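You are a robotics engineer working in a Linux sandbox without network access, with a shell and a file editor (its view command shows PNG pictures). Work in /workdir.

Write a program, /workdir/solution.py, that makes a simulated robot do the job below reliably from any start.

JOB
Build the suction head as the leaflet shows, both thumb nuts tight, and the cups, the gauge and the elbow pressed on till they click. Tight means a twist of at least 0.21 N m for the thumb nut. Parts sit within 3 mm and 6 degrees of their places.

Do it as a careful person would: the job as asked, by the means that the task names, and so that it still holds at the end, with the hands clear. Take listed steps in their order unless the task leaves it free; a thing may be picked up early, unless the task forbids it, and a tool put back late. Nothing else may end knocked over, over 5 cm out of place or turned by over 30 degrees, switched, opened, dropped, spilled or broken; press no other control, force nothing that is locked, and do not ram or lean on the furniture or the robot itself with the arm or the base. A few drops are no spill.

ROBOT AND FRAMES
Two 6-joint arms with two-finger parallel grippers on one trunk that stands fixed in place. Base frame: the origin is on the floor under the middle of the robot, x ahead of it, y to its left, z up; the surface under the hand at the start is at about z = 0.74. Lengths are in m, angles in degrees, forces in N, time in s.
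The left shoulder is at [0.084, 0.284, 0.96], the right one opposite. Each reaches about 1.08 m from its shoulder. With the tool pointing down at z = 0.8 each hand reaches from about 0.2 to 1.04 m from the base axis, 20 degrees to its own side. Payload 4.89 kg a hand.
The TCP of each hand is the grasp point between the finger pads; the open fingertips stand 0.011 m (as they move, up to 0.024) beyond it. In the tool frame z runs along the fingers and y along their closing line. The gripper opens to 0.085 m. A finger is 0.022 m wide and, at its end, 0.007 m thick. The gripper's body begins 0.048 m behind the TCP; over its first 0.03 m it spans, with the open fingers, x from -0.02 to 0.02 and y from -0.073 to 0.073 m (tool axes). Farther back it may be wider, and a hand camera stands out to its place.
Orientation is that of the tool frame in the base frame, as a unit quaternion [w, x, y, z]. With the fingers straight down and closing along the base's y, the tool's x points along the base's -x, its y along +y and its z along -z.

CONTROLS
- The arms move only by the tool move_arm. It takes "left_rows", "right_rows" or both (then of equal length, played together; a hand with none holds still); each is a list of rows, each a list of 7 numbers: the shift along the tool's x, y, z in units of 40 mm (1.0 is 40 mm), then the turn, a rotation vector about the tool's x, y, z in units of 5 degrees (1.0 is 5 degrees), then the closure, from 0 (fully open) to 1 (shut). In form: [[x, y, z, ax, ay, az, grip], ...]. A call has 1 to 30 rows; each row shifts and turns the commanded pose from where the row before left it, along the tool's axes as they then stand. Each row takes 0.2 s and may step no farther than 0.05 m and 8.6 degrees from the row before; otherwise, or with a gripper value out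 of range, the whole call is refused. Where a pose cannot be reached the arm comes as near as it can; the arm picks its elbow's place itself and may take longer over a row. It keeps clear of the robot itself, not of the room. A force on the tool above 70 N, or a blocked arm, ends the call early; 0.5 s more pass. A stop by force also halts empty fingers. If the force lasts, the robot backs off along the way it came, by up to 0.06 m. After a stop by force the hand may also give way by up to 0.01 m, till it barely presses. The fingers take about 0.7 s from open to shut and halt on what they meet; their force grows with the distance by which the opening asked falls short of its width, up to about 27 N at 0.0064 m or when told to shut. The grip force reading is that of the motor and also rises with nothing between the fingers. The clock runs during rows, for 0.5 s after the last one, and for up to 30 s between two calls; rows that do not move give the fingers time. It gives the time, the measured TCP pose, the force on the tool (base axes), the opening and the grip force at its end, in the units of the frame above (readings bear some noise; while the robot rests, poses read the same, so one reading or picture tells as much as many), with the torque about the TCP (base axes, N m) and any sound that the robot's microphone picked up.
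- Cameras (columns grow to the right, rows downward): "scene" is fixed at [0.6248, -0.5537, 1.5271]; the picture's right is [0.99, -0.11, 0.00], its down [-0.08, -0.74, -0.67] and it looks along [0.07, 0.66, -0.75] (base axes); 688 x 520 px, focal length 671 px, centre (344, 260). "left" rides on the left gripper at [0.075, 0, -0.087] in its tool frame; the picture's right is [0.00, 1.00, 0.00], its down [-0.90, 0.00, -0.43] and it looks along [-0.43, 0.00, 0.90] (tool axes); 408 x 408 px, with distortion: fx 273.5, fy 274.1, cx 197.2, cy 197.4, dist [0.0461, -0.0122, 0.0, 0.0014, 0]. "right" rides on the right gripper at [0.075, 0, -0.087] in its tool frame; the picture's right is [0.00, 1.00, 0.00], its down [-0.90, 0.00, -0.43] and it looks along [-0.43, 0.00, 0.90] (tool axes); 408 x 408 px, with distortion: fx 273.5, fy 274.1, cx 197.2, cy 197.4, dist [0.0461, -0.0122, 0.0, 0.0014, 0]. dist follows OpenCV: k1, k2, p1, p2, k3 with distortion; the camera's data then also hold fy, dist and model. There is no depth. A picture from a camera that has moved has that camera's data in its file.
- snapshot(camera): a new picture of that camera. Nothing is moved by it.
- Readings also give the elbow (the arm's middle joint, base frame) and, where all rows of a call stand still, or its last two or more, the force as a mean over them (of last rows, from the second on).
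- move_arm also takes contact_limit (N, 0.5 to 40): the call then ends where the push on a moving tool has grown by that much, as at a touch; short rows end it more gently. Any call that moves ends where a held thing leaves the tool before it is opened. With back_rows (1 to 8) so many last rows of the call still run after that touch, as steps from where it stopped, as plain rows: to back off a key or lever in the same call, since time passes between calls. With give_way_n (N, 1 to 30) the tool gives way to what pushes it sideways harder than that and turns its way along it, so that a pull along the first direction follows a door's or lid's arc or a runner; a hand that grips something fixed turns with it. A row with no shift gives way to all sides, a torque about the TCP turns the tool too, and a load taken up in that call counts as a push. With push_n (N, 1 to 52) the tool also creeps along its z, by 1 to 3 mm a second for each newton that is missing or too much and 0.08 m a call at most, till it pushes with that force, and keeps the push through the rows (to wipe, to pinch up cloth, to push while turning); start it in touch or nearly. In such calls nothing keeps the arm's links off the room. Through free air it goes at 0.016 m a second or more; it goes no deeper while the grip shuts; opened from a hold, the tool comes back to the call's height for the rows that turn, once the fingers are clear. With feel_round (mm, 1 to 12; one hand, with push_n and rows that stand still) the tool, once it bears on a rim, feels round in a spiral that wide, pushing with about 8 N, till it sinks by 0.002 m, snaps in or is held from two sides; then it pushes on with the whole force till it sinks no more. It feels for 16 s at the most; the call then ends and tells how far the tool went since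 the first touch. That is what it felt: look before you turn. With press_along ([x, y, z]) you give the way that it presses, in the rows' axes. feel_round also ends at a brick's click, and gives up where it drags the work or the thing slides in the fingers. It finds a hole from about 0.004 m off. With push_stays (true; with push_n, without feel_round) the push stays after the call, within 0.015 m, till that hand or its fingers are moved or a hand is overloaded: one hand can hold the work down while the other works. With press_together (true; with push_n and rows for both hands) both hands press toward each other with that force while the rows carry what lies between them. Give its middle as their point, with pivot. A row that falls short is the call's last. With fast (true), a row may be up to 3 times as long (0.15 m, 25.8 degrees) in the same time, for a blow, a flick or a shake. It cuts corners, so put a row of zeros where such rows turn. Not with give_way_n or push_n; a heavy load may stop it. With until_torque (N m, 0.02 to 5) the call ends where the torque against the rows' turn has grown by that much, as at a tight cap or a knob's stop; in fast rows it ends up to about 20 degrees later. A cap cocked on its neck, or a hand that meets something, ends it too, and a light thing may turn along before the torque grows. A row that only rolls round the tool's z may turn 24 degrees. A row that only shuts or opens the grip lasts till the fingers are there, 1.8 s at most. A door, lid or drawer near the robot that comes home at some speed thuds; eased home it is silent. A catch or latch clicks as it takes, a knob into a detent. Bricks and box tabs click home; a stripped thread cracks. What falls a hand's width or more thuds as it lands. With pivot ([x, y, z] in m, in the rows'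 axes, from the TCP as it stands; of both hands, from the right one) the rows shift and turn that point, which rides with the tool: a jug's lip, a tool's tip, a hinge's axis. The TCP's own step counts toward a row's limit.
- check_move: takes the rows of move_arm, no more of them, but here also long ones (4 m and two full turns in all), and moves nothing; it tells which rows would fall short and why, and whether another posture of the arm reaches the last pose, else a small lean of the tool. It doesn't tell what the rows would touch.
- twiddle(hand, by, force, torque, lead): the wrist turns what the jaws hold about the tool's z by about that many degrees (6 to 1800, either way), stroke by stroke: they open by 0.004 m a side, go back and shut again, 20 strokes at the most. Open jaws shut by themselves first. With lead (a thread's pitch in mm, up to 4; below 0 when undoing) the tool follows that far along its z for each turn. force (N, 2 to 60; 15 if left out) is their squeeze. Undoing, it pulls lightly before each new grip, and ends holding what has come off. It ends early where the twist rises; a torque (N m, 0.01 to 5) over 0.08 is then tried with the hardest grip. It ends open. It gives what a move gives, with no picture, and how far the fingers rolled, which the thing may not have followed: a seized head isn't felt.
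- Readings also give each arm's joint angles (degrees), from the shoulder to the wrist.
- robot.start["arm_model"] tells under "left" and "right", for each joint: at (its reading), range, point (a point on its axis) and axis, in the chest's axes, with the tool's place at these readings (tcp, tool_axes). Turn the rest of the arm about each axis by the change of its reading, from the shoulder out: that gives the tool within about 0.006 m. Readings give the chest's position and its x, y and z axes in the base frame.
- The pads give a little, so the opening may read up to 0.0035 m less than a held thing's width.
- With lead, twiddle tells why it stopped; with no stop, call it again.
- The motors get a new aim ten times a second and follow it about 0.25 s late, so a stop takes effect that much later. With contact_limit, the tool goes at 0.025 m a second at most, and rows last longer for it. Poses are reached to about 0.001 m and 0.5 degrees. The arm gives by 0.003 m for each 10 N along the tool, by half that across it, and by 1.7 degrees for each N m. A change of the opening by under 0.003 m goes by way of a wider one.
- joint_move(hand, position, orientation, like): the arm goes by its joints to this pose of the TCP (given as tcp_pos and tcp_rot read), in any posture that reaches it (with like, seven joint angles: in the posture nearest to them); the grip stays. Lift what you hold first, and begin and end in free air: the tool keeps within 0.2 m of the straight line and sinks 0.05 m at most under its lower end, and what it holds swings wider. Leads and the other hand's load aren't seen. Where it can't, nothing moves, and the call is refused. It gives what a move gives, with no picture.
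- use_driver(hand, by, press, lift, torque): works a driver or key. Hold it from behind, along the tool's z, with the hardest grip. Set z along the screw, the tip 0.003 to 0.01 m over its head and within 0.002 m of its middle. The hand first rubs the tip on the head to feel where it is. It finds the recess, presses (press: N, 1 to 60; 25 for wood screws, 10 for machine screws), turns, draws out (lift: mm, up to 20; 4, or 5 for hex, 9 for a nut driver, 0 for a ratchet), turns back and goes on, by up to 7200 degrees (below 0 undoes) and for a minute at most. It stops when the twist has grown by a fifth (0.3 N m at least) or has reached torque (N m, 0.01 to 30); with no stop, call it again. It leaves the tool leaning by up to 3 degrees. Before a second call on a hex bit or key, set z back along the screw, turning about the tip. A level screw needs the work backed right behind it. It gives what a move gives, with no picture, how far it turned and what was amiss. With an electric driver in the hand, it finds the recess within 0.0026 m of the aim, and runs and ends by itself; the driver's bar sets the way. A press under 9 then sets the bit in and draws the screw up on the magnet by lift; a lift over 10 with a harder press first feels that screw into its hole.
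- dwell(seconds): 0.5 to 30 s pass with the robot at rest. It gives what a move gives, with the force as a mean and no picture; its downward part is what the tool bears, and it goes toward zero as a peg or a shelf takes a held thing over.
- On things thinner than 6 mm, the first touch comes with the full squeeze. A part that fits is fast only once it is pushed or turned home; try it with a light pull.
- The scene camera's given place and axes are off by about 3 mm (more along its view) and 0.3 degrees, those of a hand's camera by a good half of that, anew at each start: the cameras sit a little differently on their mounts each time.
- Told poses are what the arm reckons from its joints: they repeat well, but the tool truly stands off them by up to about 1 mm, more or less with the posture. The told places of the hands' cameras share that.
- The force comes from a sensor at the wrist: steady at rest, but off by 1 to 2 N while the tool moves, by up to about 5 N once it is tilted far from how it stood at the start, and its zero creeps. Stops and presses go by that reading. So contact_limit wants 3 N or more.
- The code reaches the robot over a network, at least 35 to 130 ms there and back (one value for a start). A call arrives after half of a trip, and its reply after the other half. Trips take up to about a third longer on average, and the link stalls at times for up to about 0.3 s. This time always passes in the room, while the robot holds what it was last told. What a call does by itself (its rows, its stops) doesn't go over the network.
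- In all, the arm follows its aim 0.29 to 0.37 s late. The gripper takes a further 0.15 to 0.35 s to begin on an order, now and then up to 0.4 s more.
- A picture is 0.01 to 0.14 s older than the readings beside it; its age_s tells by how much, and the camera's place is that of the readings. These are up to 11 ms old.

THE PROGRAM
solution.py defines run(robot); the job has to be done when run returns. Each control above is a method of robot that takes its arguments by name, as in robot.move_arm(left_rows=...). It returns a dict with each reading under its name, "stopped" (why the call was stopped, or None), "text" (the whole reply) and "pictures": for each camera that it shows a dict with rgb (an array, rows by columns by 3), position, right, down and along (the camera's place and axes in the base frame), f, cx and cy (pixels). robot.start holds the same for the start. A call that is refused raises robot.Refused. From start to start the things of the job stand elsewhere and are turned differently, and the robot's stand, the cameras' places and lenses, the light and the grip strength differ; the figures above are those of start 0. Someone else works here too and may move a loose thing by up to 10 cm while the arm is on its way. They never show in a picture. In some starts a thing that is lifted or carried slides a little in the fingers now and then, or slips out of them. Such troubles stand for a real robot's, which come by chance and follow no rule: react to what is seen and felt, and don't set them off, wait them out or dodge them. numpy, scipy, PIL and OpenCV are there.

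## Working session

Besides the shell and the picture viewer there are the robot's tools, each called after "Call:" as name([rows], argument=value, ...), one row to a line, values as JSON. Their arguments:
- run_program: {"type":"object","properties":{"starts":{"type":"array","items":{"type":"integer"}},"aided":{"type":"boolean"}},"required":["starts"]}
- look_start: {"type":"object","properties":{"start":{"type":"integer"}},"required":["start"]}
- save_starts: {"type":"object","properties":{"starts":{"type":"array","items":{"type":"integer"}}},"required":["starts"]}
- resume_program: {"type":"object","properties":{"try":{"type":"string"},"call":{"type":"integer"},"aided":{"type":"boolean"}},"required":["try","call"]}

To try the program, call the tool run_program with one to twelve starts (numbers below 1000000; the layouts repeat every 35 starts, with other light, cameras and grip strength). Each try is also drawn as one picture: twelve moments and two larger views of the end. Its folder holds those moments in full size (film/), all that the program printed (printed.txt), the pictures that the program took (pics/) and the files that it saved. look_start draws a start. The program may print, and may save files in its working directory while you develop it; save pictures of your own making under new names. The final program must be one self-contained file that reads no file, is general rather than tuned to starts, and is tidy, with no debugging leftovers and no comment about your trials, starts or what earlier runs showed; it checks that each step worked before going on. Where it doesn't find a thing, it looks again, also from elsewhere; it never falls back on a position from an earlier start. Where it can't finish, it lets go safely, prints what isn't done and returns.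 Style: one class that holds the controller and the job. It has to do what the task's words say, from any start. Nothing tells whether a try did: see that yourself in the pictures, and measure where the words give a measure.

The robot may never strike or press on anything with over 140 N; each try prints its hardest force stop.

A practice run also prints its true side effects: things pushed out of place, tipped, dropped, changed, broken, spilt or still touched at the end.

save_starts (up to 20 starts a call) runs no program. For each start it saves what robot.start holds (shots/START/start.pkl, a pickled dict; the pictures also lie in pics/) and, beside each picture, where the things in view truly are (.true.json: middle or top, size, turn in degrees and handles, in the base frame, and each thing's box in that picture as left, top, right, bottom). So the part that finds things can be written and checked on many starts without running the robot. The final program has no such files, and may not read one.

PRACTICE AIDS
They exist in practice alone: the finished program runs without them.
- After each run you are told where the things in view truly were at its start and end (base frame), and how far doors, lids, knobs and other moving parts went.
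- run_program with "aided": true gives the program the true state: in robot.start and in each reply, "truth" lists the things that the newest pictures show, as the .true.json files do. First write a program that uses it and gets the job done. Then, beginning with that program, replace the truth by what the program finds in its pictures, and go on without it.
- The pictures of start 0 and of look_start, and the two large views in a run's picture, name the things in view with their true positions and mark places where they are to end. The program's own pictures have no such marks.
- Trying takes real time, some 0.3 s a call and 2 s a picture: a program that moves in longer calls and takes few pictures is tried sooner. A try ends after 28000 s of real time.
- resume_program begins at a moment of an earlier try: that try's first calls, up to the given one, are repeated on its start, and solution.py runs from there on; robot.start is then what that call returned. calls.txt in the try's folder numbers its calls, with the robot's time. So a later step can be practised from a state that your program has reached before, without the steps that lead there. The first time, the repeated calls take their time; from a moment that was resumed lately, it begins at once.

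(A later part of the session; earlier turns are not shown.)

```bash
cd /workdir && cat src/50_grasps.py && sed -n 1,330p src/60_job.py
```

```text
# ---------------------------------------------------------------- grasps

def lean_of(axes):
    return angle(axes[:, 2], -Z)


def tilt_of(pose):
    return angle(pose[1][:, 2], Z)


def same_looking(kind):
    """The turns about its own axis that leave a part as it was."""
    return [turn(Z, spin) for spin in range(0, 360, {"elbow": 360, "bar": 180}.get(kind, 15))]


@lru_cache(maxsize=None)
def grips(kind):
    """Each way to close on a part: the tool's axes and the point between the pads, in its frame.

    aside and depth tell where the middle of the fingertips should be, seen from that point.
    """
    part, height, found = PARTS[kind], SHAPES[kind].corners[:, 2].max() / MM, []

    def add(axes, x, band, width, depth, cost):
        for aside in (0,) if kind == "bar" else (0, -6, 6):
            found.append(Record(axes=axes, point=np.array([x, 0, np.mean(band)]) * MM, band=band,
                                width=width * MM, aside=aside * MM, depth=depth * MM,
                                cost=cost + abs(aside) / 8))

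    if kind == "elbow":
        sides = [(0, 0, 0, 15), (180, 0, 0, 15), (90, 0, 6.8, 28.5), (270, 0, 6.8, 28.5)]
    elif kind == "bar":
        sides = [(0, cant, x, 24) for cant in range(-15, 16, 3) for x in (-102, -55, -30, 0, 30, 55, 102)]
    else:
        sides = [(0, 0, 0, {"stem": 8, "sleeve": 16, "nut": 28, "cup": 28, "gauge": 40}[kind])]
    for (spin, cant, x, usual), pitch in itertools.product(sides, range(-180, 180, 5)):
        band, width = BELLOWS if kind == "cup" and abs(pitch) > 110 else (part.band, usual)
        add(turn(Z, spin) @ turn(X, cant) @ FINGERS_DOWN @ turn(Y, pitch), x, band, width,
            np.mean(band) - part.tip, (cant / 7) ** 2 + (x / 55) ** 2)
    for spin in {"bar": [], "elbow": range(0, 360, 10)}.get(kind, [0]):
        for end in (90, -90):
            add(turn(Z, spin) @ turn(X, end), 0, (0, height), height, 6, 1)
    return found


def tool_on_part(grip, floors):
    """The tool's pose in the part's frame that gives the pads the most of the part's band.

    floors are pairs (up, height) that the fingertips must keep above. Gives (contact 0..1, pose).
    """
    aside, depth = np.mgrid[-10:10.1:1, -4:16:0.5].reshape(2, -1, 1) * MM
    tips = grip.point + aside * grip.axes[:, 0] + depth * grip.axes[:, 2]
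    band = grip.point * [1, 1, 0] + np.linspace(*grip.band, 19)[:, None] * MM * Z
    local = (band - tips[:, None]) @ grip.axes
    within = np.minimum(11 * MM - abs(local[..., 0]), -local[..., 2]) / MM
    contact = np.minimum(1, within.clip(0, 1).mean(1) * max(1.1, np.ptp(grip.band) / 14))
    for up, height in floors:
        corner = abs(up @ grip.axes) @ [11 * MM, grip.width / 2 + 12 * MM, 0]
        contact[tips @ up - corner < height] = 0
    best = np.argmax(contact - 10 * abs(aside[:, 0] - grip.aside) - 8 * abs(depth[:, 0] - grip.depth))
    return contact[best], (tips[best] - fingertip(grip.width) * grip.axes[:, 2], grip.axes)


def tightness(room):
    return np.inf if room < 0.5 * MM else 2 * max(0, 1 - room / (9 * MM)) ** 2


def best_placing(hand, hold, width, target, points, roll, margin=0):
    """The easiest of the target's poses for a part held like this: (cost, pose)."""
    options, best = [], (np.inf, None)
    for cost, pose in target.poses:
        tool = chain(pose, inverse(hold))
        lean = lean_of(tool[1])
        if lean < target.lean + 3 and reaches(hand, tool, target.slide + 20 * MM, margin):
            options.append((cost + target.care * (lean / 30) ** 2
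                            + abs(posture(hand, tool).roll - roll) / 1000, pose, tool))
    for cost, pose, tool in sorted(options, key=first):
        if cost > best[0] - 0.05:
            break
        cost += tightness(clearance(hand, tool, width + 8 * MM, points) + 1.5 * MM - margin / 2)
        if cost < best[0] and target.leads_on(pose):
            best = cost, pose
    return best


def best_grasp(thing, ground, target, points, rolls, doubt):
    """The easiest grasp with which either hand gets the thing to the target, or None."""
    position, axes = thing.pose
    if thing.kind not in ("elbow", "bar") and 3 < tilt_of(thing.pose) < 177:
        axes = turn(Z, heading(axes[:, 2])) @ turn(Y, tilt_of(thing.pose))
    ups = np.unique([pose[1][2].round(3) for _, pose in target.poses], axis=0)
    poses = [(position, axes @ spin) for spin in same_looking(thing.kind)]
    options, placings, best = [], {}, Record(cost=np.inf)
    for grip, up in itertools.product(grips(thing.kind), ups):
        end_lean = angle(-grip.axes[:, 2], up)
        for pose in poses if end_lean < target.lean + 1 else ():
            rough = chain(pose, (grip.point - 15 * MM * grip.axes[:, 2], grip.axes))
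            for hand in SIDES if lean_of(rough[1]) < 61 else ():
                arm = posture(hand, rough)
                if arm.spare > -0.01:
                    cost = (grip.cost + (lean_of(rough[1]) / 30) ** 2 + abs(arm.roll - rolls[hand]) / 1000
                            + doubt * np.random.rand())
                    options.append((cost + target.care * (end_lean / 30) ** 2, cost, hand, pose, grip, up))
    for least, cost, hand, pose, grip, up in sorted(options, key=first):
        if least > best.cost - 0.05:
            break
        end_floor = (PARTS[thing.kind].lowest * MM if target.board
                     else (thing.model.corners @ up).min() + 2 * MM)
        contact, on_part = tool_on_part(grip, [(pose[1][2], ground + 2 * MM - position[2]), (up, end_floor)])
        tool = chain(pose, on_part)
        if contact < (0.45 if target.board else 0.3) or not reaches(hand, tool, 0.05):
            continue
        key = hand, id(grip), on_part[0].tobytes()
        if key not in placings:
            placings[key] = best_placing(hand, inverse(on_part), grip.width, target, points, 0, 3 * MM)[0]
        cost += placings[key] + 3 * (1 - contact)
        for slack in (7 * MM, 4 * MM) if cost < best.cost else ():
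            total = cost + 0.5 * (slack < 5 * MM) + tightness(min(
                clearance(hand, tool, grip.width + extra, points) for extra in (0, 2 * slack)))
            if total < best.cost:
                best = Record(cost=total, hand=hand, tool=tool, pose=pose, grip=grip,
                              opening=min(WIDE_OPEN, grip.width + 2 * slack), lean=angle(-grip.axes[:, 2], up))
    return best if best.cost < np.inf else None


def free_spots(points, table, count=3):
    """Bare places on the table that both hands reach, the best first."""
    cells = grid((0.64, 0, TABLE), 0.2, 0.3, 0.01).reshape(-1, 3)
    room = np.minimum(cKDTree(points[:, :2]).query(cells[:, :2])[0], from_edge(table, cells) - 0.035)
    farthest = np.max([length((cells - shoulder)[:, :2]) for shoulder in SHOULDERS.values()], axis=0)
    merit = (np.minimum(room, 0.08) + 3 * np.minimum(room, 0.035) - np.maximum(farthest - 0.85, 0)
             - 0.05 * length(cells - cells.mean(0)))
    spots = []
    for _ in range(count):
        spots.append(cells[merit.argmax()])
        merit[(length(cells - spots[-1]) < 0.06) | (room < 0.035)] -= 1
    return spots


# ---------------------------------------------------------------- the controller and the job

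AHEAD, UNDER_CAMERA = (0, 0, 0.075), (0.075, 0, 0.095)
PITCH, SEATED, TIGHT = 1.25 * MM, 3 * MM, 0.3


class SuctionHeadBuilder:
    """Works with one hand at a time. A step that goes wrong raises RuntimeError and is redone."""

    def __init__(self, robot):
        self.robot, self.reading = robot, robot.start
        self.closure, self.mounts = dict.fromkeys(SIDES, 0.0), {}
        for hand in SIDES:
            view = make_view(robot.start["pictures"][hand])
            self.mounts[hand] = chain(inverse(self.tool(hand)), (view.eye, view.axes))
        self.hand, self.held, self.begun, self.fastened = "left", None, False, False
        self.things, self.table = [], None
        self.surveys, self.outdated, self.failures = 0, True, 0

    # ------------------------------------------------------------ moving

    def tool(self, hand=None):
        hand = hand or self.hand
        return (np.array(self.reading[hand + "_tcp_pos"], float),
                Rotation.from_quat(np.roll(self.reading[hand + "_tcp_rot"], -1)).as_matrix())

    def roll(self, hand=None):
        return posture(hand or self.hand, self.tool(hand)).roll

    def gap(self, hand=None):
        return self.reading[(hand or self.hand) + "_finger_gap"]

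    def load(self):
        return carry(self.held.hold, self.held.model.corners) if self.held else None

    def rows_along(self, hand, poses):
        return [[*map(float, a[1].T @ (b[0] - a[0]) / 0.04), *map(float, turn_vector(a[1].T @ b[1]) / 5),
                 self.closure[hand]] for a, b in zip([self.tool(hand)] + poses, poses)]

    def listen(self, reply):
        """Notes the snap of a part that clicks home, and the pop of one that comes off again."""
        for line in reply["text"].splitlines():
            for sound in re.findall("snap|click|pop", line) if line.startswith("heard") else ():
                self.fastened = sound != "pop"

    def play(self, rows, **options):
        """Runs rows, given by hand. Tells whether the stop that the options ask for came."""
        for start in range(0, len(rows[self.hand]), 30):
            self.reading = self.robot.move_arm(
                **{hand + "_rows": own[start:start + 30] for hand, own in rows.items()}, **options)
            self.listen(self.reading)
            if self.held and self.gap() < self.held.width / 2:
                kind, self.held, self.outdated = self.held.kind, None, True
                raise RuntimeError(f"the {kind} slipped out of the fingers")
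            if self.reading["stopped"]:
                if not options:
                    raise RuntimeError(self.reading["stopped"])
                return True
        return False

    def follow(self, poses, **options):
        return self.play({self.hand: self.rows_along(self.hand, poses)}, **options)

    def stand(self, rows, **options):
        return self.follow([self.tool()] * rows, **options)

    def shift(self, by, step=0.02, **options):
        """Moves in a straight line by whole millimetres, which are the steps that the arm takes."""
        by, count = np.round(by, 3), int(length(by) / step) + 1
        return self.follow([shifted(self.tool(), by * (k + 1) / count) for k in range(count)], **options)

    def set_opening(self, gap):
        self.closure[self.hand] = float(np.clip(1 - gap / WIDE_OPEN, 0, 1))

    def travel(self, goal):
        """Goes up no higher than needed, across, and straight down to the pose."""
        hand, start, points = self.hand, self.tool(), obstacle_points(self.things)
        gap = WIDE_OPEN * (1 - self.closure[hand]) or self.gap()
        for level in np.arange(min(start[0][2], goal[0][2]), 1.25, 0.02):
            a, b = (in_reach(hand, shifted(end, max(0, level - end[0][2]) * Z)) for end in (start, goal))
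            if all(clearance(hand, pose, gap, points, self.load()) > 12 * MM
                   for pose in [a] + way_between(hand, a, b, 0.5)[::-1]):
                break
        else:
            raise RuntimeError("there is no free way for the hand")
        legs = [way_between(hand, *leg) + [leg[1]] for leg in ((start, a), (a, b), (b, goal))
                if leg[0] is a or length(leg[1][0] - leg[0][0]) > 1e-4]
        self.follow(sum(legs, []))
        for last in (False, True):
            miss = chain(inverse(self.tool()), goal)
            if length(miss[0]) < 2.5 * MM and length(turn_vector(miss[1])) < 1.2:
                return
            if last or length(miss[0]) > 0.03:
                raise RuntimeError("the hand did not get to its pose")
            self.follow(way_between(hand, self.tool(), goal))

    def rise(self, by):
        self.follow(way_between(self.hand, self.tool(), in_reach(self.hand, shifted(self.tool(), by * Z)), 0.4))

    def use(self, hand):
        """Takes the other hand out of the way, unless it is there already."""
        for other in SIDES.keys() - {hand}:
            aside = tool_pose(other, np.array([0.36, 0.52 * SIDES[other], 1.0]), -Z, 0)
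            if length(self.tool(other)[0] - aside[0]) > 0.02:
                self.hand = other
                self.travel(aside)
        self.hand = hand or self.hand

    # ------------------------------------------------------------ looking

    def picture(self, hand=None):
        hand = hand or self.hand
        reply = self.robot.snapshot(camera=hand)
        self.listen(reply)
        view = make_view(reply["pictures"][hand])
        view.hand, view.tool, view.colours = hand, self.tool(hand), colours(view)
        view.eye, view.axes = chain(view.tool, self.mounts[hand])
        return knowing(view, [Record(kind="hand", model=hand_shape(round(self.gap(hand) / MM)), pose=view.tool)])

    def past_load(self, view):
        """The view with what its own hand holds drawn in."""
        if self.held and view.hand == self.hand:
            return knowing(view, [Record(kind="load", model=self.held.model, pose=chain(view.tool, self.held.hold))])
        return view

    def look_at(self, point, spot=AHEAD, roll=None):
        """Takes a picture with the point at about this spot of the tool frame."""
        if not self.held:
            self.set_opening(WIDE_OPEN)
        pose = viewpoint(self.hand, point, spot, self.roll() if roll is None else roll,
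                         self.gap() if self.held else WIDE_OPEN, obstacle_points(self.things), self.load())
        if pose is None:
            raise RuntimeError("there is no place to look from")
        self.travel(pose)
        return self.past_load(self.picture())

    def the(self, kind):
        return next((thing for thing in self.things if thing.kind == kind), None)

    def all_but(self, *left_out):
        return [thing for thing in self.things if not any(thing is other for other in left_out)]

    def loose(self, kind=None):
        return [thing for thing in self.things
                if thing.kind in PARTS and thing.seat is None and kind in (None, thing.kind)]

    def note(self, kind, pose):
        """Keeps the pose of a large thing, and of all that sits on the manifold."""
        if self.the(kind):
            self.the(kind).pose = pose
        else:
            self.things.append(thing_at(kind, pose))
        for thing in self.things:
            if thing.seat:
                thing.pose = chain(self.the("manifold").pose, thing.seat)

    def sweep(self):
        """Takes pictures of the whole table with both hands, each time from other places."""
        offset = np.array([(0, 0, 0), (0.04, 0.07, 0.02), (-0.04, -0.07, 0)][self.surveys % 3])
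        self.surveys += 1
        lanes = [0.1, 0.3, 0.5][::-SIDES[self.hand]][::-1]
        places = [(0.56, y, 0.99) for y in lanes] + [(0.8, y, 0.99) for y in lanes[::-1]]
        self.rise(max(0, 1.0 - self.tool()[0][2]))
        views = []
        for place in places:
            ways = {hand: way_between(hand, self.tool(hand), (offset + place + (side - 1) * 0.3 * Y, FINGERS_DOWN))
                    for hand, side in SIDES.items()}
            count = max(map(len, ways.values())) + 1
            self.play({hand: self.rows_along(hand, way + way[-1:] * (count - len(way)))
                       for hand, way in ways.items()})
            views += [self.past_load(self.picture(hand)) for hand in SIDES]
        return views

    def note_large(self, views):
        self.table = find_table(views)
        for kind in ("leaflet", "plate", "rack", "manifold"):
            pose, known = find_large(kind, views), self.the(kind)
            near = known and nearest_views(views, known.pose[0], 6)
            if near:
                kept = fit_pose(known.model, known.pose, near, SLIDING)
                if support(known.model, kept, near) > (0.85 * support(known.model, pose, near) if pose else 0.3):
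                    pose = kept
            if pose:
                self.note(kind, pose)
            elif kind == "manifold":
                raise RuntimeError("the manifold is not to be seen")

    def calibrate(self, hand, far_views):
        """Measures how the hand's camera sits, from views of the manifold at several rolls."""
        self.use(hand)
        manifold = self.the("manifold")
        views = [self.look_at(manifold.pose[0], (0.01, 0, 0.105), roll) for roll in (-110, 0, 110)]
        pose = max(manifold.pose, (manifold.pose[0], manifold.pose[1] @ turn(Z, 180)), key=lambda option: sum(
            slide_search(manifold.model, option, [view], 12 * MM)[0] for view in views))
        views += nearest_views([view for view in far_views if view.hand == hand], pose[0], 1)
        mount, pose = fit_mount(manifold.model, pose, views)
        view = remounted(views[0], mount)
        self.mounts[hand] = chain(inverse(view.tool), (view.eye, view.axes))
        self.note("manifold", pose)

    def survey(self):
        """Finds everything anew that is not yet on the manifold."""
        views = self.sweep()
        self.note_large(views)
        if not self.the("rest"):
            for hand in ("right", "left"):
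                self.calibrate(hand, views)
            for view in views:
                view.eye, view.axes = chain(view.tool, self.mounts[view.hand])
            self.note_large(views)
        self.things = self.all_but(*self.loose())
        missing = [kind for kind, _ in LEAFLET]
        for thing in self.things + [self.held]:
            if thing and thing.kind in missing:
                missing.remove(thing.kind)
        bar = "bar" in missing and find_bar([knowing(view, self.things) for view in views])
        if bar:
            self.note("bar", bar)
            if not self.the("rest"):
                self.note("rest", shifted(bar, (TABLE - bar[0][2]) * Z))
        parts = find_parts(views, self.table, np.array([0.75, 0, 0]), 0.39, 0.72, self.things)
        for thing in sorted(parts, key=lambda thing: -thing.merit):
            if thing.kind in missing:
                missing.remove(thing.kind)
            elif thing.merit < 0.33:
                continue
            self.things.append(thing)
        self.outdated = False

    def refit(self, board, views):
        """Measures the manifold or the rack again."""
        views = [knowing(view, self.all_but(board, self.the("leaflet"))) for view in views]
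        pose = fit_pose(board.model, board.pose, views, SLIDING)
        if support(board.model, pose, views) < 0.55:
            tries = [slide_search(board.model, (board.pose[0], turn(Z, yaw) @ board.pose[1]), views, 14 * MM)
                     for yaw in range(-8, 9)]
            moved = fit_pose(board.model, max(tries, key=first)[1], views, SLIDING)
            if support(board.model, moved, views) > support(board.model, pose, views) + 0.12:
                pose = moved
        if support(board.model, pose, views) < 0.36:
            self.outdated = True
            raise RuntimeError(f"the {board.kind} is not where it was")
        self.note(board.kind, pose)

    def examine(self, point):
        """Looks closely from two sides at what lies round a point. Gives the part at the point."""
        roll = wrap(self.roll() + 70 * min(self.failures, 1))
        views = [self.look_at(point, spot, roll) for spot in (UNDER_CAMERA, AHEAD)]
        for board in (self.the("manifold"), self.the("rack")):
            if board and ground_height([board], point) > TABLE:
                self.refit(board, views)

        def at_point():
            near = [(length(middle_of(thing) - point), thing) for thing in self.loose() if thing.kind != "bar"]
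            return [thing for distance, thing in sorted(near, key=first) if distance < 24 * MM]

        self.things = self.all_but(*at_point())
        self.things += find_parts(views, self.table, point * [1, 1, 0], 0.05, 0.05, self.things)
        return next(iter(at_point()), None)

    def examine_bar(self):
        bar = self.the("bar")
        views = [knowing(self.look_at(middle_of(bar), np.add(spot, 0.04 * Z)), self.all_but(bar, self.the("rest")))
                 for spot in (UNDER_CAMERA, AHEAD)]
        bar.pose = settle_bar(slide_search(bar.model, bar.pose, views, 8 * MM)[1], views)
        return bar if support(bar.model, bar.pose, views) > 0.36 else None

    def measure_hold(self, view, ways, slides=(0,)):
        """Measures how the part sits between the fingers, free to differ in the given ways."""
        model, pose = self.held.model, chain(view.tool, self.held.hold)
        fits = [fit_pose(model, shifted(pose, -slide * MM * Z), [view], ways) for slide in slides]
        merit, best = max(((support(model, fit, [view]) - 5 * length(fit[0] - pose[0]), fit) for fit in fits),
                          key=first)
        if merit > 0.25:
            self.held.hold = chain(inverse(view.tool), best)

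    # ------------------------------------------------------------ planning

    @staticmethod
    def target(poses, board=None, slide=0, lean=60, care=1, seat=None, leads_on=lambda pose: True):
        return Record(poses=poses, board=board, slide=slide, lean=lean, care=care, seat=seat, leads_on=leads_on)

    def seat_target(self, kind, seat):
        manifold = self.the("manifold")
        return self.target([(0, chain(manifold.pose, (seat[0], seat[1] @ spin))) for spin in same_looking(kind)],
                           manifold, PARTS[kind].slide * MM, lean=35, care=3, seat=seat)

    def table_target(self, thing, attitudes, **more):
        spots = free_spots(obstacle_points(self.all_but(thing)), self.table)
        turned = [turn(Z, yaw) @ attitude for attitude in attitudes for yaw in range(0, 360, 20)]
        return self.target([(0.2 * k, (spot - axes @ thing.model.middle * [1, 1, 0]
                                       - (thing.model.corners @ axes[2]).min() * Z, axes))
                            for k, spot in enumerate(spots) for axes in turned], **more)

    def upright_target(self, thing):
        """Where a part can stand between two grasps: on the table, or in a free hole of the rack."""
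        rack = self.the("rack")
        if not (PARTS[thing.kind].spigot and rack):
            return self.table_target(thing, [EYE])
        holes = [carry(rack.pose, np.array([x, y, 6]) * MM) for x, y in RACK_HOLES]
        others = obstacle_points([other for other in self.loose() if other is not thing])
        return self.target([(0, (hole, turn(Z, yaw))) for hole in holes for yaw in range(0, 360, 15)
                            if length((others - hole)[:, :2]).min(initial=1) > 22 * MM], rack, 12 * MM, lean=46, care=1.5)

    def lying_target(self, thing):
        """Where a part can lie on its side such that the next grasp can stand it up."""
        upright, known = self.upright_target(thing), {}

        def leads_on(pose):
            if id(pose) not in known:
                known[id(pose)] = self.grasp_for(thing, upright, pose) is not None
            return known[id(pose)]

        axis = X if thing.kind == "elbow" else Y
        return self.table_target(thing, [turn(axis, 90), turn(axis, -90)], leads_on=leads_on)

    def grasp_for(self, thing, target, pose=None):
        others, imagined = self.all_but(thing), thing_at(thing.kind, pose or thing.pose)
        corners = carry(imagined.pose, thing.model.corners)
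        below = [other for other in others if middle_of(other)[2] < middle_of(imagined)[2] or other.kind != "bar"]
        ground = min(ground_height(below, corners).max(), corners[:, 2].min() + MM)
        if not target.poses:
            return None
        return best_grasp(imagined, max(ground, TABLE), target, obstacle_points(others),
                          {hand: self.roll(hand) for hand in SIDES}, 0.4 * self.failures)

    def next_move(self, thing, seat):
        """The grasp and target that get a part to its seat or, failing that, a step nearer."""
```

```bash
cd /workdir && sed -n 331,660p src/60_job.py
```

```text
        to_seat = self.seat_target(thing.kind, seat)
        direct, standing = self.grasp_for(thing, to_seat), tilt_of(thing.pose) < 30
        over_seat = to_seat.poses[0][1][0] + 0.09 * Z
        plain = PARTS[thing.kind].spigot or not any(
            reaches(hand, tool_pose(hand, over_seat, -Z, 0)) for hand in SIDES)
        if direct and (direct.lean < 11 or thing.kind == "bar" or (standing and (plain or self.failures > 2))):
            return direct, to_seat
        steps = [self.upright_target]
        if not standing:
            steps += [self.lying_target, lambda thing: self.table_target(
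                thing, [thing.pose[1] @ spin for spin in same_looking(thing.kind)[:1]])]
        for step in steps:
            target = step(thing)
            grasp = self.grasp_for(thing, target)
            if grasp:
                return grasp, target
        return direct, to_seat

    def hand_for(self, point):
        """The working hand if it reaches the point with ease, else the nearer one."""
        away = {hand: length((point - shoulder)[:2]) for hand, shoulder in SHOULDERS.items()}
        return self.hand if away[self.hand] < 0.9 else min(away, key=away.get)

    # ------------------------------------------------------------ handling parts

    def fetch(self, kind, seat):
        """Picks up a part of this kind. Gives the target that it is to be taken to."""
        place = carry(self.the("manifold").pose, seat[0])
        for known in sorted(self.loose(kind), key=lambda thing: length(middle_of(thing) - place)):
            self.use(self.hand_for(middle_of(known)))
            thing = self.examine_bar() if kind == "bar" else self.examine(middle_of(known))
            if thing is None:
                break
            grasp, target = self.next_move(thing, seat) if thing.kind == kind else (None, None)
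            if grasp:
                self.pick(thing, grasp)
                if not self.lift():
                    self.release()
                    raise RuntimeError(f"the {kind} is held down")
                return target
        self.outdated = True
        raise RuntimeError(f"no {kind} is where it can be taken")

    def pick(self, thing, grasp):
        """Closes the fingers on a part, after a last look from just above it."""
        self.use(grasp.hand)
        corners = carry(thing.pose, thing.model.corners)
        above = corners[:, 2].max() - carry(grasp.pose, grasp.grip.point)[2] + 22 * MM
        self.set_opening(grasp.opening)
        self.travel(shifted(grasp.tool, above * Z))
        views = [knowing(self.picture(), self.all_but(thing))]
        pose = fit_pose(thing.model, grasp.pose, views, freedoms([X, Y]))
        if presence(thing.kind, pose, views) < 0.25:
            raise RuntimeError(f"the {thing.kind} has been moved")
        tool = shifted(grasp.tool, pose[0] - grasp.pose[0])
        if self.shift(tool[0] - self.tool()[0], 4 * MM, contact_limit=7):
            if self.tool()[0][2] > tool[0][2] + 2 * MM:
                raise RuntimeError(f"the fingers met something on their way to the {thing.kind}")
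        self.set_opening(0)
        self.stand(1)
        if abs(self.gap() - grasp.grip.width + MM) > 3.5 * MM:
            raise RuntimeError(f"the fingers did not get a good hold of the {thing.kind}")
        hold = chain(inverse(self.tool()), pose)
        point, axes = carry(hold, grasp.grip.point) * [1, 0, 1], hold[1]
        if thing.kind in ("elbow", "bar"):
            axes = turn_onto(axes @ grasp.grip.axes[:, 1], Y) @ axes
        else:
            axes = turn_onto(axes[:, 2], axes[:, 2] * [1, 0, 1]) @ axes
        self.things = self.all_but(thing)
        self.held = Record(kind=thing.kind, model=thing.model, width=grasp.grip.width,
                           hold=(point - axes @ grasp.grip.point, axes))
        turns = [Z, grasp.pose[1][:, 0]] if thing.kind == "bar" else []
        self.measure_hold(knowing(self.picture(), self.things), freedoms([X, Y], turns))

    def lift(self, step=5 * MM):
        """Lifts the part with a light pull. Tells whether it came; if not, it is set back."""
        start = self.tool()[0]
        if self.shift(22 * MM * Z, step, contact_limit=8 if self.held.kind in CLICKING else 4.5):
            self.shift(start - self.tool()[0], 2 * MM, contact_limit=10)
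            return False
        return True

    def held_pose(self):
        return chain(self.tool(), self.held.hold)

    def release(self):
        """Opens the fingers a little and lifts them clear. Gives the part as it was left."""
        thing, width, self.held = thing_at(self.held.kind, self.held_pose()), self.held.width, None
        self.things.append(thing)
        self.set_opening(width + 8 * MM)
        self.stand(1)
        top = carry(thing.pose, thing.model.corners)[:, 2].max()
        self.rise(top + 35 * MM - self.tool()[0][2])
        return thing

    def lower(self, goal, step=2 * MM, limit=5):
        """Lowers the part to just under the goal, or till it touches. Gives its height over it."""
        self.shift(goal[0] - MM * Z - self.held_pose()[0], step, contact_limit=limit)
        return self.held_pose()[0][2] - goal[0][2]

    def line_up(self, board, place, height):
        """Brings the part over a place on a board, by a picture that shows them both."""
        def tool_at(above):
            return chain(shifted(chain(board.pose, place), above * Z), inverse(self.held.hold))

        self.travel(tool_at(height + 16 * MM))
        view = self.picture()
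        self.measure_hold(view, freedoms([Z, view.tool[1][:, 1]], [Z] * (self.held.kind == "bar")), (0, 5, -5, 10, -10))
        self.refit(board, [self.past_load(view)])
        aim, tool = tool_at(height + 9 * MM), self.tool()
        half_degrees = np.round(2 * turn_vector(aim[1] @ tool[1].T))
        aim = aim[0], turn(half_degrees, length(half_degrees) / 2) @ tool[1]
        self.follow(way_between(self.hand, tool, aim))
        self.shift(chain(board.pose, place)[0] + (height + 4 * MM) * Z - self.held_pose()[0])

    def insert(self, board, place, slide):
        """Slides the part into or onto its place, feeling for the way in if it lands on the rim."""
        self.line_up(board, place, slide)
        goal = chain(board.pose, place)
        deep = {"nut": 9.5 * MM, "cup": 7 * MM}.get(self.held.kind, 6 * MM)
        height = self.lower(goal)
        for _ in range(3):
            if height < deep or self.fastened:
                return
            self.stand(2, push_n=8, feel_round=4, press_along=(-self.tool()[1][2]).tolist())
            before, height = height, self.held_pose()[0][2] - goal[0][2]
            if height > before - 1.5 * MM:
                break
            if height > deep:
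                height = self.lower(shifted(self.held_pose(), -height * Z))
        if height > deep and not self.fastened:
            raise RuntimeError(f"the {self.held.kind} did not go in")

    def fasten(self, seat):
        """Screws a nut down; presses any other part, till it clicks."""
        if self.held.kind == "nut":
            self.screw_down(seat)
        for force in (12, 25):
            if not self.fastened:
                self.stand(8, push_n=force, press_along=(-self.tool()[1][2]).tolist())

    def deliver(self, target):
        """Takes the part in the hand to the target, and leaves it there."""
        held = self.held
        _, pose = best_placing(self.hand, held.hold, held.width, target, obstacle_points(self.things), self.roll())
        if pose is None:
            raise RuntimeError(f"the {held.kind} can not be put down as it is held")
        if target.board:
            self.begun, self.fastened = bool(target.seat), False
            self.insert(target.board, chain(inverse(target.board.pose), pose), target.slide)
        else:
            self.travel(chain(shifted(pose, 20 * MM * Z), inverse(held.hold)))
            if self.lower(pose, limit=4) > 12 * MM:
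                self.outdated = True
                raise RuntimeError("something lies where a part was to be put down")
        if target.seat and held.kind in FASTENED:
            self.fasten(target.seat)
        self.release()

    def arc(self, centre, step, most=360):
        """Poses that take the hand clockwise round an upright axis, as far as it can go."""
        tool, points, poses = self.tool(), obstacle_points(self.things), []
        for degrees in np.arange(1, most // abs(step) + 1) * step:
            spin = turn(-Z, degrees)
            pose = centre + spin @ (tool[0] - centre), spin @ tool[1]
            if not reaches(self.hand, pose) or clearance(self.hand, pose, 0.036, points) < 0:
                break
            poses.append(pose)
        return poses

    def twist(self):
        """The wrist's moment about the upright through the nut."""
        force, moment = (np.array(self.reading[self.hand + name]) for name in ("_wrist_force", "_moment"))
        return (moment + np.cross(-15 * MM * self.tool()[1][:, 2], force))[2]

    def screw_down(self, seat):
        """Turns the nut in the hand down its stud, stroke by stroke, till the wrist feels it tight."""
        held, self.held, manifold = self.held, None, self.the("manifold")
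        snug = tight = False
        to_go = min(chain(self.tool(), held.hold)[0][2] - chain(manifold.pose, seat)[0][2], 7.5 * MM) / PITCH * 360
        while not tight:
            if to_go < -900:
                raise RuntimeError("the nut did not come tight")
            self.set_opening(held.width + 9 * MM)
            self.stand(1)
            back = self.arc(chain(manifold.pose, seat)[0], -20, 60 if snug else 360) or [self.tool()]
            self.follow(back + back[-1:], fast=True)
            self.refit(manifold, [self.picture()])
            centre = chain(manifold.pose, seat)[0]
            nut = centre + max(0, to_go - 120) / 360 * PITCH * Z
            self.shift(nut - chain(self.tool(), held.hold)[0])
            idle = self.twist()
            self.set_opening(0)
            self.stand(1)
            if abs(self.gap() - held.width) > 4 * MM:
                raise RuntimeError("the nut is not between the fingers")
            step = 2 if snug else 20 if to_go > 250 else 6
            stroke = self.arc(centre, step, {2: 60, 20: to_go - 200, 6: 360}[step])
            if not stroke:
                raise RuntimeError("the hand has no room to turn the nut")
            if snug:
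                tight, snug = self.tighten(centre, idle, len(stroke)), False
            else:
                snug = self.follow(stroke, fast=step > 8, until_torque=0.1)
            to_go -= step * (1 if snug else len(stroke))
        self.held, self.fastened = held, True

    def tighten(self, centre, idle, steps):
        """Turns on by small steps. Tells whether the twist read as tight after two in a row."""
        twists = [0]
        for _ in range(steps):
            self.follow(self.arc(centre, 1, 2) or [self.tool()])
            twists.append(self.twist() - idle)
            if min(twists[-2:]) > TIGHT or twists[-1] > 1.4 * TIGHT:
                return True
        return False

    def inspect(self, kind, seat):
        """Looks at a seat. Gives the part that is on it, all the way down or not, or None."""
        manifold, views = self.the("manifold"), []
        thing = thing_at(kind, chain(manifold.pose, seat))
        presumed = [other for other in self.loose() if length((other.pose[0] - thing.pose[0])[:2]) < 10 * MM]
        others = self.all_but(*presumed)
        self.things.append(thing)
        for spin in (0, 70, 70):
            roll = self.roll() - np.copysign(spin, self.roll())
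            views.append(self.look_at(middle_of(thing), roll=roll))
            self.refit(manifold, views)
            goal, clear = chain(manifold.pose, seat), [knowing(view, others) for view in views]
            fits = [fit_pose(thing.model, shifted(goal, z * MM * Z), clear, freedoms([Z, views[0].tool[1][:, 1]]))
                    for z in range(0, PARTS[kind].slide + 3, 4)]
            thing.merit, pose = max(((presence(kind, fit, clear), fit) for fit in fits), key=first)
            settled = len(views) == 3 or length(pose[0] - goal[0]) < SEATED
            if settled and thing.merit > 0.4 - 0.04 * len(views):
                thing.pose, self.things = pose, others + [thing]
                return thing
        self.things, self.outdated = others, self.outdated or bool(presumed)
        return None

    # ------------------------------------------------------------ the job

    def advance(self, kind, seat):
        """Makes the next move toward having a part on this seat. Tells whether it is there."""
        if self.outdated:
            self.survey()
        if self.held:
            self.deliver(self.target_for_load(seat))
            return False
        thing = self.begun and self.inspect(kind, seat)
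        if self.begun and not thing:
            self.begun = False
            raise RuntimeError(f"the {kind} is not on its seat")
        if not thing:
            self.deliver(self.fetch(kind, seat))
            return False
        goal = chain(self.the("manifold").pose, seat)
        if length(thing.pose[0] - goal[0]) < SEATED and (self.fastened or kind not in FASTENED):
            thing.seat, thing.pose = seat, goal
            return True
        self.failures += 1
        grasp = self.grasp_for(thing, self.seat_target(kind, seat))
        if grasp is None:
            raise RuntimeError(f"the {kind} is not down on its seat and can not be taken")
        self.pick(thing, grasp)
        self.fastened = False
        if kind in CLICKING:
            self.fasten(seat)
        if self.fastened or not self.lift(MM):
            self.fasten(seat)
            self.release()
        return False

    def install(self, kind, seat):
        """Gets one part to its seat, by as many moves as that takes."""
        self.failures, self.begun, self.fastened = 0, False, False
        for _ in range(24):
            try:
                if self.advance(kind, seat):
                    return True
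            except (RuntimeError, self.robot.Refused) as trouble:
                print(f"Trying again: {trouble}.")
                self.failures += 1
                self.back_off()
            if self.failures > 10:
                break
        return False

    def target_for_load(self, seat):
        """Where to go with a part that is still in the hand after something went wrong."""
        thing, points = thing_at(self.held.kind, self.held_pose()), obstacle_points(self.things)
        targets = [self.upright_target(thing), self.table_target(thing, [thing.pose[1]])]
        if seat and (self.failures % 3 or thing.kind == "bar"):
            targets.insert(0, self.seat_target(thing.kind, seat))
        return next((target for target in targets
                     if best_placing(self.hand, self.held.hold, self.held.width, target, points, 0)[1]), targets[-1])

    def back_off(self):
        """Gets the hand up into free air without pulling anything along."""
        try:
            if not self.held:
                self.set_opening(self.gap() + 8 * MM)
                self.stand(1)
            elif self.tool()[0][2] < TABLE + 0.14 and not self.lift(2 * MM):
                self.release()
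            self.rise(max(0, TABLE + 0.17 - self.tool()[0][2]))
        except (RuntimeError, self.robot.Refused) as trouble:
            print(f"While backing off: {trouble}.")

    def build(self):
        for done, (kind, seat) in enumerate(LEAFLET):
            if not self.install(kind, seat):
                print("Not done:", ", ".join(kind for kind, _ in LEAFLET[done:]))
                break
        try:
            if self.held:
                self.deliver(self.target_for_load(None))
            self.use(None)
        except (RuntimeError, self.robot.Refused) as trouble:
            print(f"While clearing the hands: {trouble}.")


def run(robot):
    SuctionHeadBuilder(robot).build()
```

```bash
cd /workdir && cat dev/mk.py dev/debug.py dev/sum.py dev/plan.py dev/mc.py dev/ed.py; ls runs | tail -20
```

```text
"""python dev/mk.py [final] [stop=N] [only=[..]] [from=RUN:STEP] [add=file]"""
import sys,glob,pickle
src=''.join(open(f).read() for f in sorted(glob.glob('/workdir/src/*.py')))
if 'final' not in sys.argv:
    D={};add=''
    for a in sys.argv[1:]:
        k,v=a.split('=',1)
        if k=='from':
            r,st=v.split(':'); D['state']=open(f'/workdir/runs/{r}/state{st}.pkl','rb').read(); D['step']=int(st); print('resume at call',pickle.loads(D['state'])['call'])
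        elif k=='add': add+='\n'+open(v).read()
        else: D[k]=eval(v)
    src+=f'\nDEV={D!r}\n'+open('/workdir/dev/debug.py').read()+add
compile(src,'s','exec'); open('/workdir/solution.py','w').write(src); print(len(src.splitlines()),'lines')


# ======== dev-only instrumentation
import pickle, time, traceback, zlib
np.set_printoptions(precision=4, suppress=True, linewidth=200, legacy="1.25")
_LOG = open("log.txt", "w", buffering=1); _SHOTS = open("views.pkl", "wb"); _N = [0]; _T0 = time.time()
_B = SuctionHeadBuilder
def _log(self, *a): print(f"[{_CALLS[0]} t{self.reading['t']:.0f} r{time.time()-_T0:.0f}]", *a, file=_LOG)
_CALLS = [0]
def _desc(t): return f"{t.kind}({t.merit:.2f} {np.round(middle_of(t),4)} tilt{tilt_of(t.pose):.0f})"
def _wrap(name, before=None, after=None):
    f = getattr(_B, name)
    def g(self, *a, **k):
        c = before(self, *a, **k) if before else None
        r = f(self, *a, **k)
        if after: after(self, r, c, *a, **k)
        return r
    setattr(_B, name, g)
def _state(self):
    return dict(things=[(t.kind, t.pose, t.seat, t.merit) for t in self.things], table=self.table, mounts=dict(self.mounts), hand=self.hand,
                closure=dict(self.closure), held=self.held and {k: v for k, v in vars(self.held).items() if k != "model"}, call=_CALLS[0])
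def _pic(self, v, c, hand=None):
    pickle.dump(dict(n=_N[0], rgb=zlib.compress(v.rgb.astype(np.uint8).tobytes(), 1), shape=v.rgb.shape, lens=v.lens, dist=v.dist, cam=v.hand, tool=v.tool,
                     gap=self.gap(v.hand), state=_state(self), truth=_TRUTH[0]), _SHOTS); _SHOTS.flush(); _N[0] += 1
_TRUTH = [None]
_wrap("picture", after=_pic)
_wrap("survey", after=lambda s, r, c: _log(s, "SURVEY v%d" % _N[0], " ".join(f"{t.kind}:{t.merit:.2f}" + (f"/{tilt_of(t.pose):.0f}" if tilt_of(t.pose) > 1 else "") for t in s.things if t.kind in PARTS and not t.seat), _desc(s.the("manifold"))))
_wrap("calibrate", lambda s, h, v: s.mounts[h], lambda s, r, c, h, v: _log(s, "mount", h, s.mounts[h][0] / MM, "moved", (s.mounts[h][0] - c[0]) / MM, turn_vector(s.mounts[h][1] @ c[1].T).round(2), s.the("manifold").pose[0]))
_wrap("examine", lambda s, p: list(s.things), lambda s, r, c, p: _log(s, " examine v%d" % _N[0], s.hand, r and _desc(r), r and ((middle_of(r) - p) / MM).round(1), "new:", [_desc(t) for t in s.things if t is not r and not any(t is o for o in c)]))
_wrap("examine_bar", after=lambda s, r, c: _log(s, " examine bar v%d" % _N[0], r and _desc(r), round(_SUP[0], 2)))
_wrap("next_move", after=lambda s, r, c, t, seat: _log(s, " move", r[0] and f"{r[0].hand} cost {r[0].cost:.2f} lean {lean_of(r[0].tool[1]):.0f}->{r[0].lean:.0f} open {r[0].opening:.3f}", "to", "seat" if r[1].seat else "rack" if r[1].board else "table"))
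_LK = []; _SUP = [0]; _support = support
def support(*a):
    _SUP[0] = _support(*a); _LK.append((_SUP[0] * (a[0] is not SHAPES['manifold']), a[1])); return _SUP[0]
def _mh(s, r, c, view, *a, **k):
    p = chain(view.tool, s.held.hold)
    _log(s, "  hold v%d" % (_N[0] - 1), "d", ((s.held.hold[0] - c[0]) / MM).round(2), turn_vector(s.held.hold[1] @ c[1].T).round(1), "sup %.2f gap %.1f" % (_support(s.held.model, p, [view]), s.gap() / MM))
_wrap("measure_hold", lambda s, *a, **k: s.held.hold, _mh)
_wrap("refit", lambda s, b, v: b.pose, lambda s, r, c, b, v: _log(s, "  refit v%d" % (_N[0] - 1), b.kind, ((b.pose[0] - c[0]) / MM).round(2)[:2], round(turn_vector(b.pose[1] @ c[1].T)[2], 2), "sup %.2f" % _SUP[0]))
_wrap("line_up", after=lambda s, r, c, b, p, h: _log(s, "  lined", ((s.held_pose()[0] - chain(b.pose, p)[0]) / MM).round(2), turn_vector(s.held_pose()[1] @ chain(b.pose, p)[1].T).round(2)))
_wrap("lower", after=lambda s, r, c, g, *a, **k: _log(s, "  lowered", ((s.held_pose()[0] - g[0]) / MM).round(2), s.reading[s.hand + "_wrist_force"], "stop" if s.reading["stopped"] else ""))
_wrap("inspect", lambda *a: _N[0], lambda s, r, c, kind, seat: _log(s, " INSPECT v%d+%d" % (c, _N[0] - c), kind, r and "%.2f" % r.merit, r and ((r.pose[0] - chain(s.the("manifold").pose, seat)[0]) / MM).round(1), s.fastened))
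_presence = presence; _PR = [0]
def presence(*a):
    _PR[0] = _presence(*a); return _PR[0]
_wrap("pick", after=lambda s, r, c, t, g: _log(s, "  picked pres %.2f" % _PR[0], ((s.tool()[0] - g.tool[0]) / MM).round(1)))
_wrap("lift", after=lambda s, r, c, *a: r or _log(s, "  lift held down"))
def _pl(s, r, c, rows, **o):
    heard = [l for l in s.reading["text"].splitlines() if l.startswith("heard")]
    if heard or set(o) - {"contact_limit", "fast", "until_torque"} or ("until_torque" in o and r):
        _log(s, "   play", {k: v for k, v in o.items() if k not in ("press_along", "pivot")}, "went", ((s.tool()[0] - c[0]) / MM).round(1), "F", s.reading[s.hand + "_wrist_force"], "M", s.reading[s.hand + "_moment"][2], (s.reading["stopped"] or "")[:110], heard)
_wrap("play", lambda s, *a, **k: s.tool(), _pl)
_TW = []
_wrap("twist", after=lambda s, r, c: _TW.append(round(r, 2)))
_wrap("tighten", lambda *a: _TW.clear(), lambda s, r, c, ce, idle, n: _log(s, "  tighten", r, "idle %.2f" % idle, _TW))
def _bo(s):
    _log(s, "TROUBLE v%d pres%.2f" % (_N[0], _PR[0]), traceback.format_exc().strip().splitlines()[-1], [l.split(" in ")[-1] for l in traceback.format_exc().splitlines() if "File" in l and not l.endswith(" g")])
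_wrap("back_off", _bo)
def _inst(s, kind, seat):
    k = [i for i, x in enumerate(LEAFLET) if x[1] is seat][0]
    _log(s, "== STEP", k, kind); pickle.dump(_state(s), open(f"state{k}.pkl", "wb"))
    if k >= DEV.get("stop", 99): raise SystemExit
_wrap("install", _inst)
class _R:
    def __init__(s, r): s.r = r; s.start = r.start; s.Refused = r.Refused
    def __getattr__(s, n):
        def f(**k):
            _CALLS[0] += 1
            if time.time() - _T0 > DEV.get("limit", 5000): raise SystemExit
            r = getattr(s.r, n)(**k)
            if n == "snapshot": _TRUTH[0] = r.get("truth")
            return r
        return f
def run(robot):
    robot = _R(robot)
    try:
        if "state" in DEV:
            st = pickle.loads(DEV["state"]); _CALLS[0] = st["call"]
            robot.start = dict(robot.dwell(seconds=0.5), pictures={h: robot.snapshot(camera=h)["pictures"][h] for h in SIDES})
            b = _B(robot); b.outdated = False; b.table, b.mounts, b.hand, b.closure = st["table"], st["mounts"], st["hand"], st["closure"]
            for kind, pose, seat, merit in st["things"]:
                t = thing_at(kind, pose); t.seat = seat; t.merit = merit; b.things.append(t)
            inst = _B.install
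            _B.install = lambda s, kind, seat: [i for i, x in enumerate(LEAFLET) if x[1] is seat][0] < DEV["step"] or inst(s, kind, seat)
        else:
            b = _B(robot)
            if "only" in DEV:
                inst = _B.install
                _B.install = lambda s, kind, seat: [i for i, x in enumerate(LEAFLET) if x[1] is seat][0] not in DEV["only"] or inst(s, kind, seat)
        (experiment if "experiment" in globals() else _B.build)(b)
        _log(b, "END")
    except SystemExit: print("dev stop", file=_LOG)
    except Exception: print(traceback.format_exc(), file=_LOG)
"""python dev/sum.py RUN [ctx]  compact summary of logs"""
import sys,glob,re,collections
for d in sorted(glob.glob(f'/workdir/runs/{sys.argv[1]}*')):
    L=open(d+'/log.txt').read().splitlines(); step=''; ev=[]; feel=0; mins={}
    for i,l in enumerate(L):
        if '== STEP' in l: step=l.split('STEP ')[1].replace(' ','')
        if 'TROUBLE' in l: ev.append((step+' '+re.sub(r'.*Error: |.*Refused: ','',l).split(" ['")[0][:70],l.split()[0][1:]+'/'+l.split('TROUBLE ')[1].split()[0]))
        if 'feel_round' in l: feel+=1; ev.append((step+' feel',l.split()[0][1:]))
        if 'heard' in l and 'snap' not in l: ev.append((step+' '+l.split("['")[-1][:30],l.split()[0][1:]))
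        if 'held down' in l and 'TROUBLE' not in l: ev.append((step+' lift held',l.split()[0][1:]))
        m=re.search(r'INSPECT v(\d+)\+(\d) (\w+) ([\d.]+|None) (\[.*\]|None)',l)
        if m and (m[2]!='1' or max(abs(float(x)) for x in m[5][1:-1].split())>2): ev.append((step+' inspect '+m[0][8:],l.split()[0][1:]))
        m=re.search(r'hold v(\d+) d \[(.*?)\] \[(.*?)\]',l)
        if m and (max(abs(float(x)) for x in m[2].split())>2.5 or max(abs(float(x)) for x in m[3].split())>2): ev.append((step+' '+m[0],l.split()[0][1:]))
        m=re.search(r'refit v(\d+) (\w+) \[(.*?)\]',l)
        if m and max(abs(float(x)) for x in m[3].split())>3: ev.append((step+' '+m[0],l.split()[0][1:]))
    print(d.split('/')[-1],'last:',step,'|',L[-1][:110])
    c=collections.OrderedDict()
    for e,at in ev: c.setdefault(e,[]).append(at)
    for e,at in c.items(): print('    ',e,'@'+at[0],f'x{len(at)}' if len(at)>1 else '')
exec(open('/workdir/dev/lib.py').read())
def builder(st):
    b=SuctionHeadBuilder.__new__(SuctionHeadBuilder)
    b.things=mkthings(st); b.table=st['table']; b.hand=st['hand']; b.failures=0; b.held=None; b.roll=lambda hand=None:0
    b.chance=np.random.default_rng(0)
    return b
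def state(run,k): return pickle.load(open(f'/workdir/runs/{run}/state{k}.pkl','rb'))
def chainplan(b,thing,seat,verbose=True):
    out=[]
    for n in range(6):
        t0=time.time(); g,tg=b.next_move(thing,seat)
        if g is None: out.append(f'NONE({time.time()-t0:.0f}s)'); break
        hold=chain(inverse(g.tool),g.pose)
        c,pose=best_placing(g.hand,hold,g.grip.width,tg,obstacle_points(b.all_but(thing)),0)
        out.append(f"{g.hand[0]} c{g.cost:.1f} {lean_of(g.tool[1]):.0f}>{g.lean:.0f} {'seat' if tg.seat else 'rack' if tg.board else 'table'}/{tilt_of(pose):.0f} ({time.time()-t0:.0f}s)")
        b.last=(g,tg,pose)
        if tg.seat: break
        if 60<tilt_of(pose)<120 and thing.kind!='elbow':
            tl=min(PARTS[thing.kind].tilts,key=lambda t:abs(t-tilt_of(pose)))
            ax=turn(Z,heading(pose[1][:,2]))@turn(Y,tl); pose=np.r_[pose[0][:2],TABLE-(thing.model.corners@ax[2]).min()],ax
        thing.pose=pose
    return ' | '.join(out)
"""random awkward placements: python dev/mc.py run seed count"""
exec(open('/workdir/dev/plan.py').read())
run,seed,count=sys.argv[1],int(sys.argv[2]),int(sys.argv[3]); rng=np.random.default_rng(seed); bad=0; tmax=0
def depth(t,others):
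    p=carry(t.pose,np.r_[t.model.cloud,t.model.corners])
    return min((carry(inverse(o.pose),p)@pl[:,:3].T+pl[:,3]).max(1).min() for o in others for pl in o.model.planes)
for i in range(count):
    k=rng.choice([2,6,10,13,15,16]); kind,seat=LEAFLET[k]; b=builder(state(run,k)); t=b.loose(kind)[0]; others=b.all_but(t)
    while True:
        B=b.the(rng.choice(['manifold','manifold','rack','plate'])); c=B.model.bodies[0].max(0)
        place=carry(B.pose,np.r_[rng.uniform(-1,1,2)*(c[:2]+0.03),0]); place[2]=ground_height([o for o in others if o.kind!='bar'],place)
        P=[p for p in resting_poses(kind,place,False) if round(tilt_of(p)) not in (22,45) and not(kind in('stem','elbow') and tilt_of(p)<1)]
        tl=rng.choice(np.unique([p[1][2].round(2)@[1,2,4] for p in P])); P=[p for p in P if abs(p[1][2].round(2)@[1,2,4]-tl)<1e-6]
        t.pose=P[rng.integers(len(P))]
        if depth(t,others)>-0.1*MM and from_edge(b.table,place)>0.01: break
    p0=t.pose; t0=time.time(); r=chainplan(b,t,seat); tmax=max(tmax,time.time()-t0)
    if len(sys.argv)>4 and kind==sys.argv[4]: print(r)
    if 'seat' not in r: bad+=1; print(i,kind,'up',p0[1][2].round(2),place.round(3),B.kind,(carry(inverse(B.pose),place)/MM).round(),r[:150])
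print(run,'bad',bad,'of',count,'tmax',round(tmax))
def sub(f,*pairs):
    p='/workdir/'+f; s=open(p).read()
    for a,b in zip(pairs[::2],pairs[1::2]):
        assert s.count(a)==1,(f,s.count(a),a[:70]); s=s.replace(a,b)
    open(p,'w').write(s)
def block(f,start,end,new):
    p='/workdir/'+f; s=open(p).read(); a=s.index(start); b=s.index(end,a+1) if end else len(s)
    open(p,'w').write(s[:a]+new+s[b:])
G,V,F,A,GR,J,D='src/10_geometry.py','src/20_vision.py','src/30_finding.py','src/40_arms.py','src/50_grasps.py','src/60_job.py','dev/debug.py'
009_start30
010_start0
010_start3
010_start30
010_start8
011_start30
012_start0
012_start3
012_start30
012_start8
013_start30
014_start30
015_start30
016_start1
016_start14
016_start2
016_start22
016_start5
016_start8
017_start8
```

```bash
cd /workdir && python dev/mk.py
```

```text
1685 lines
```

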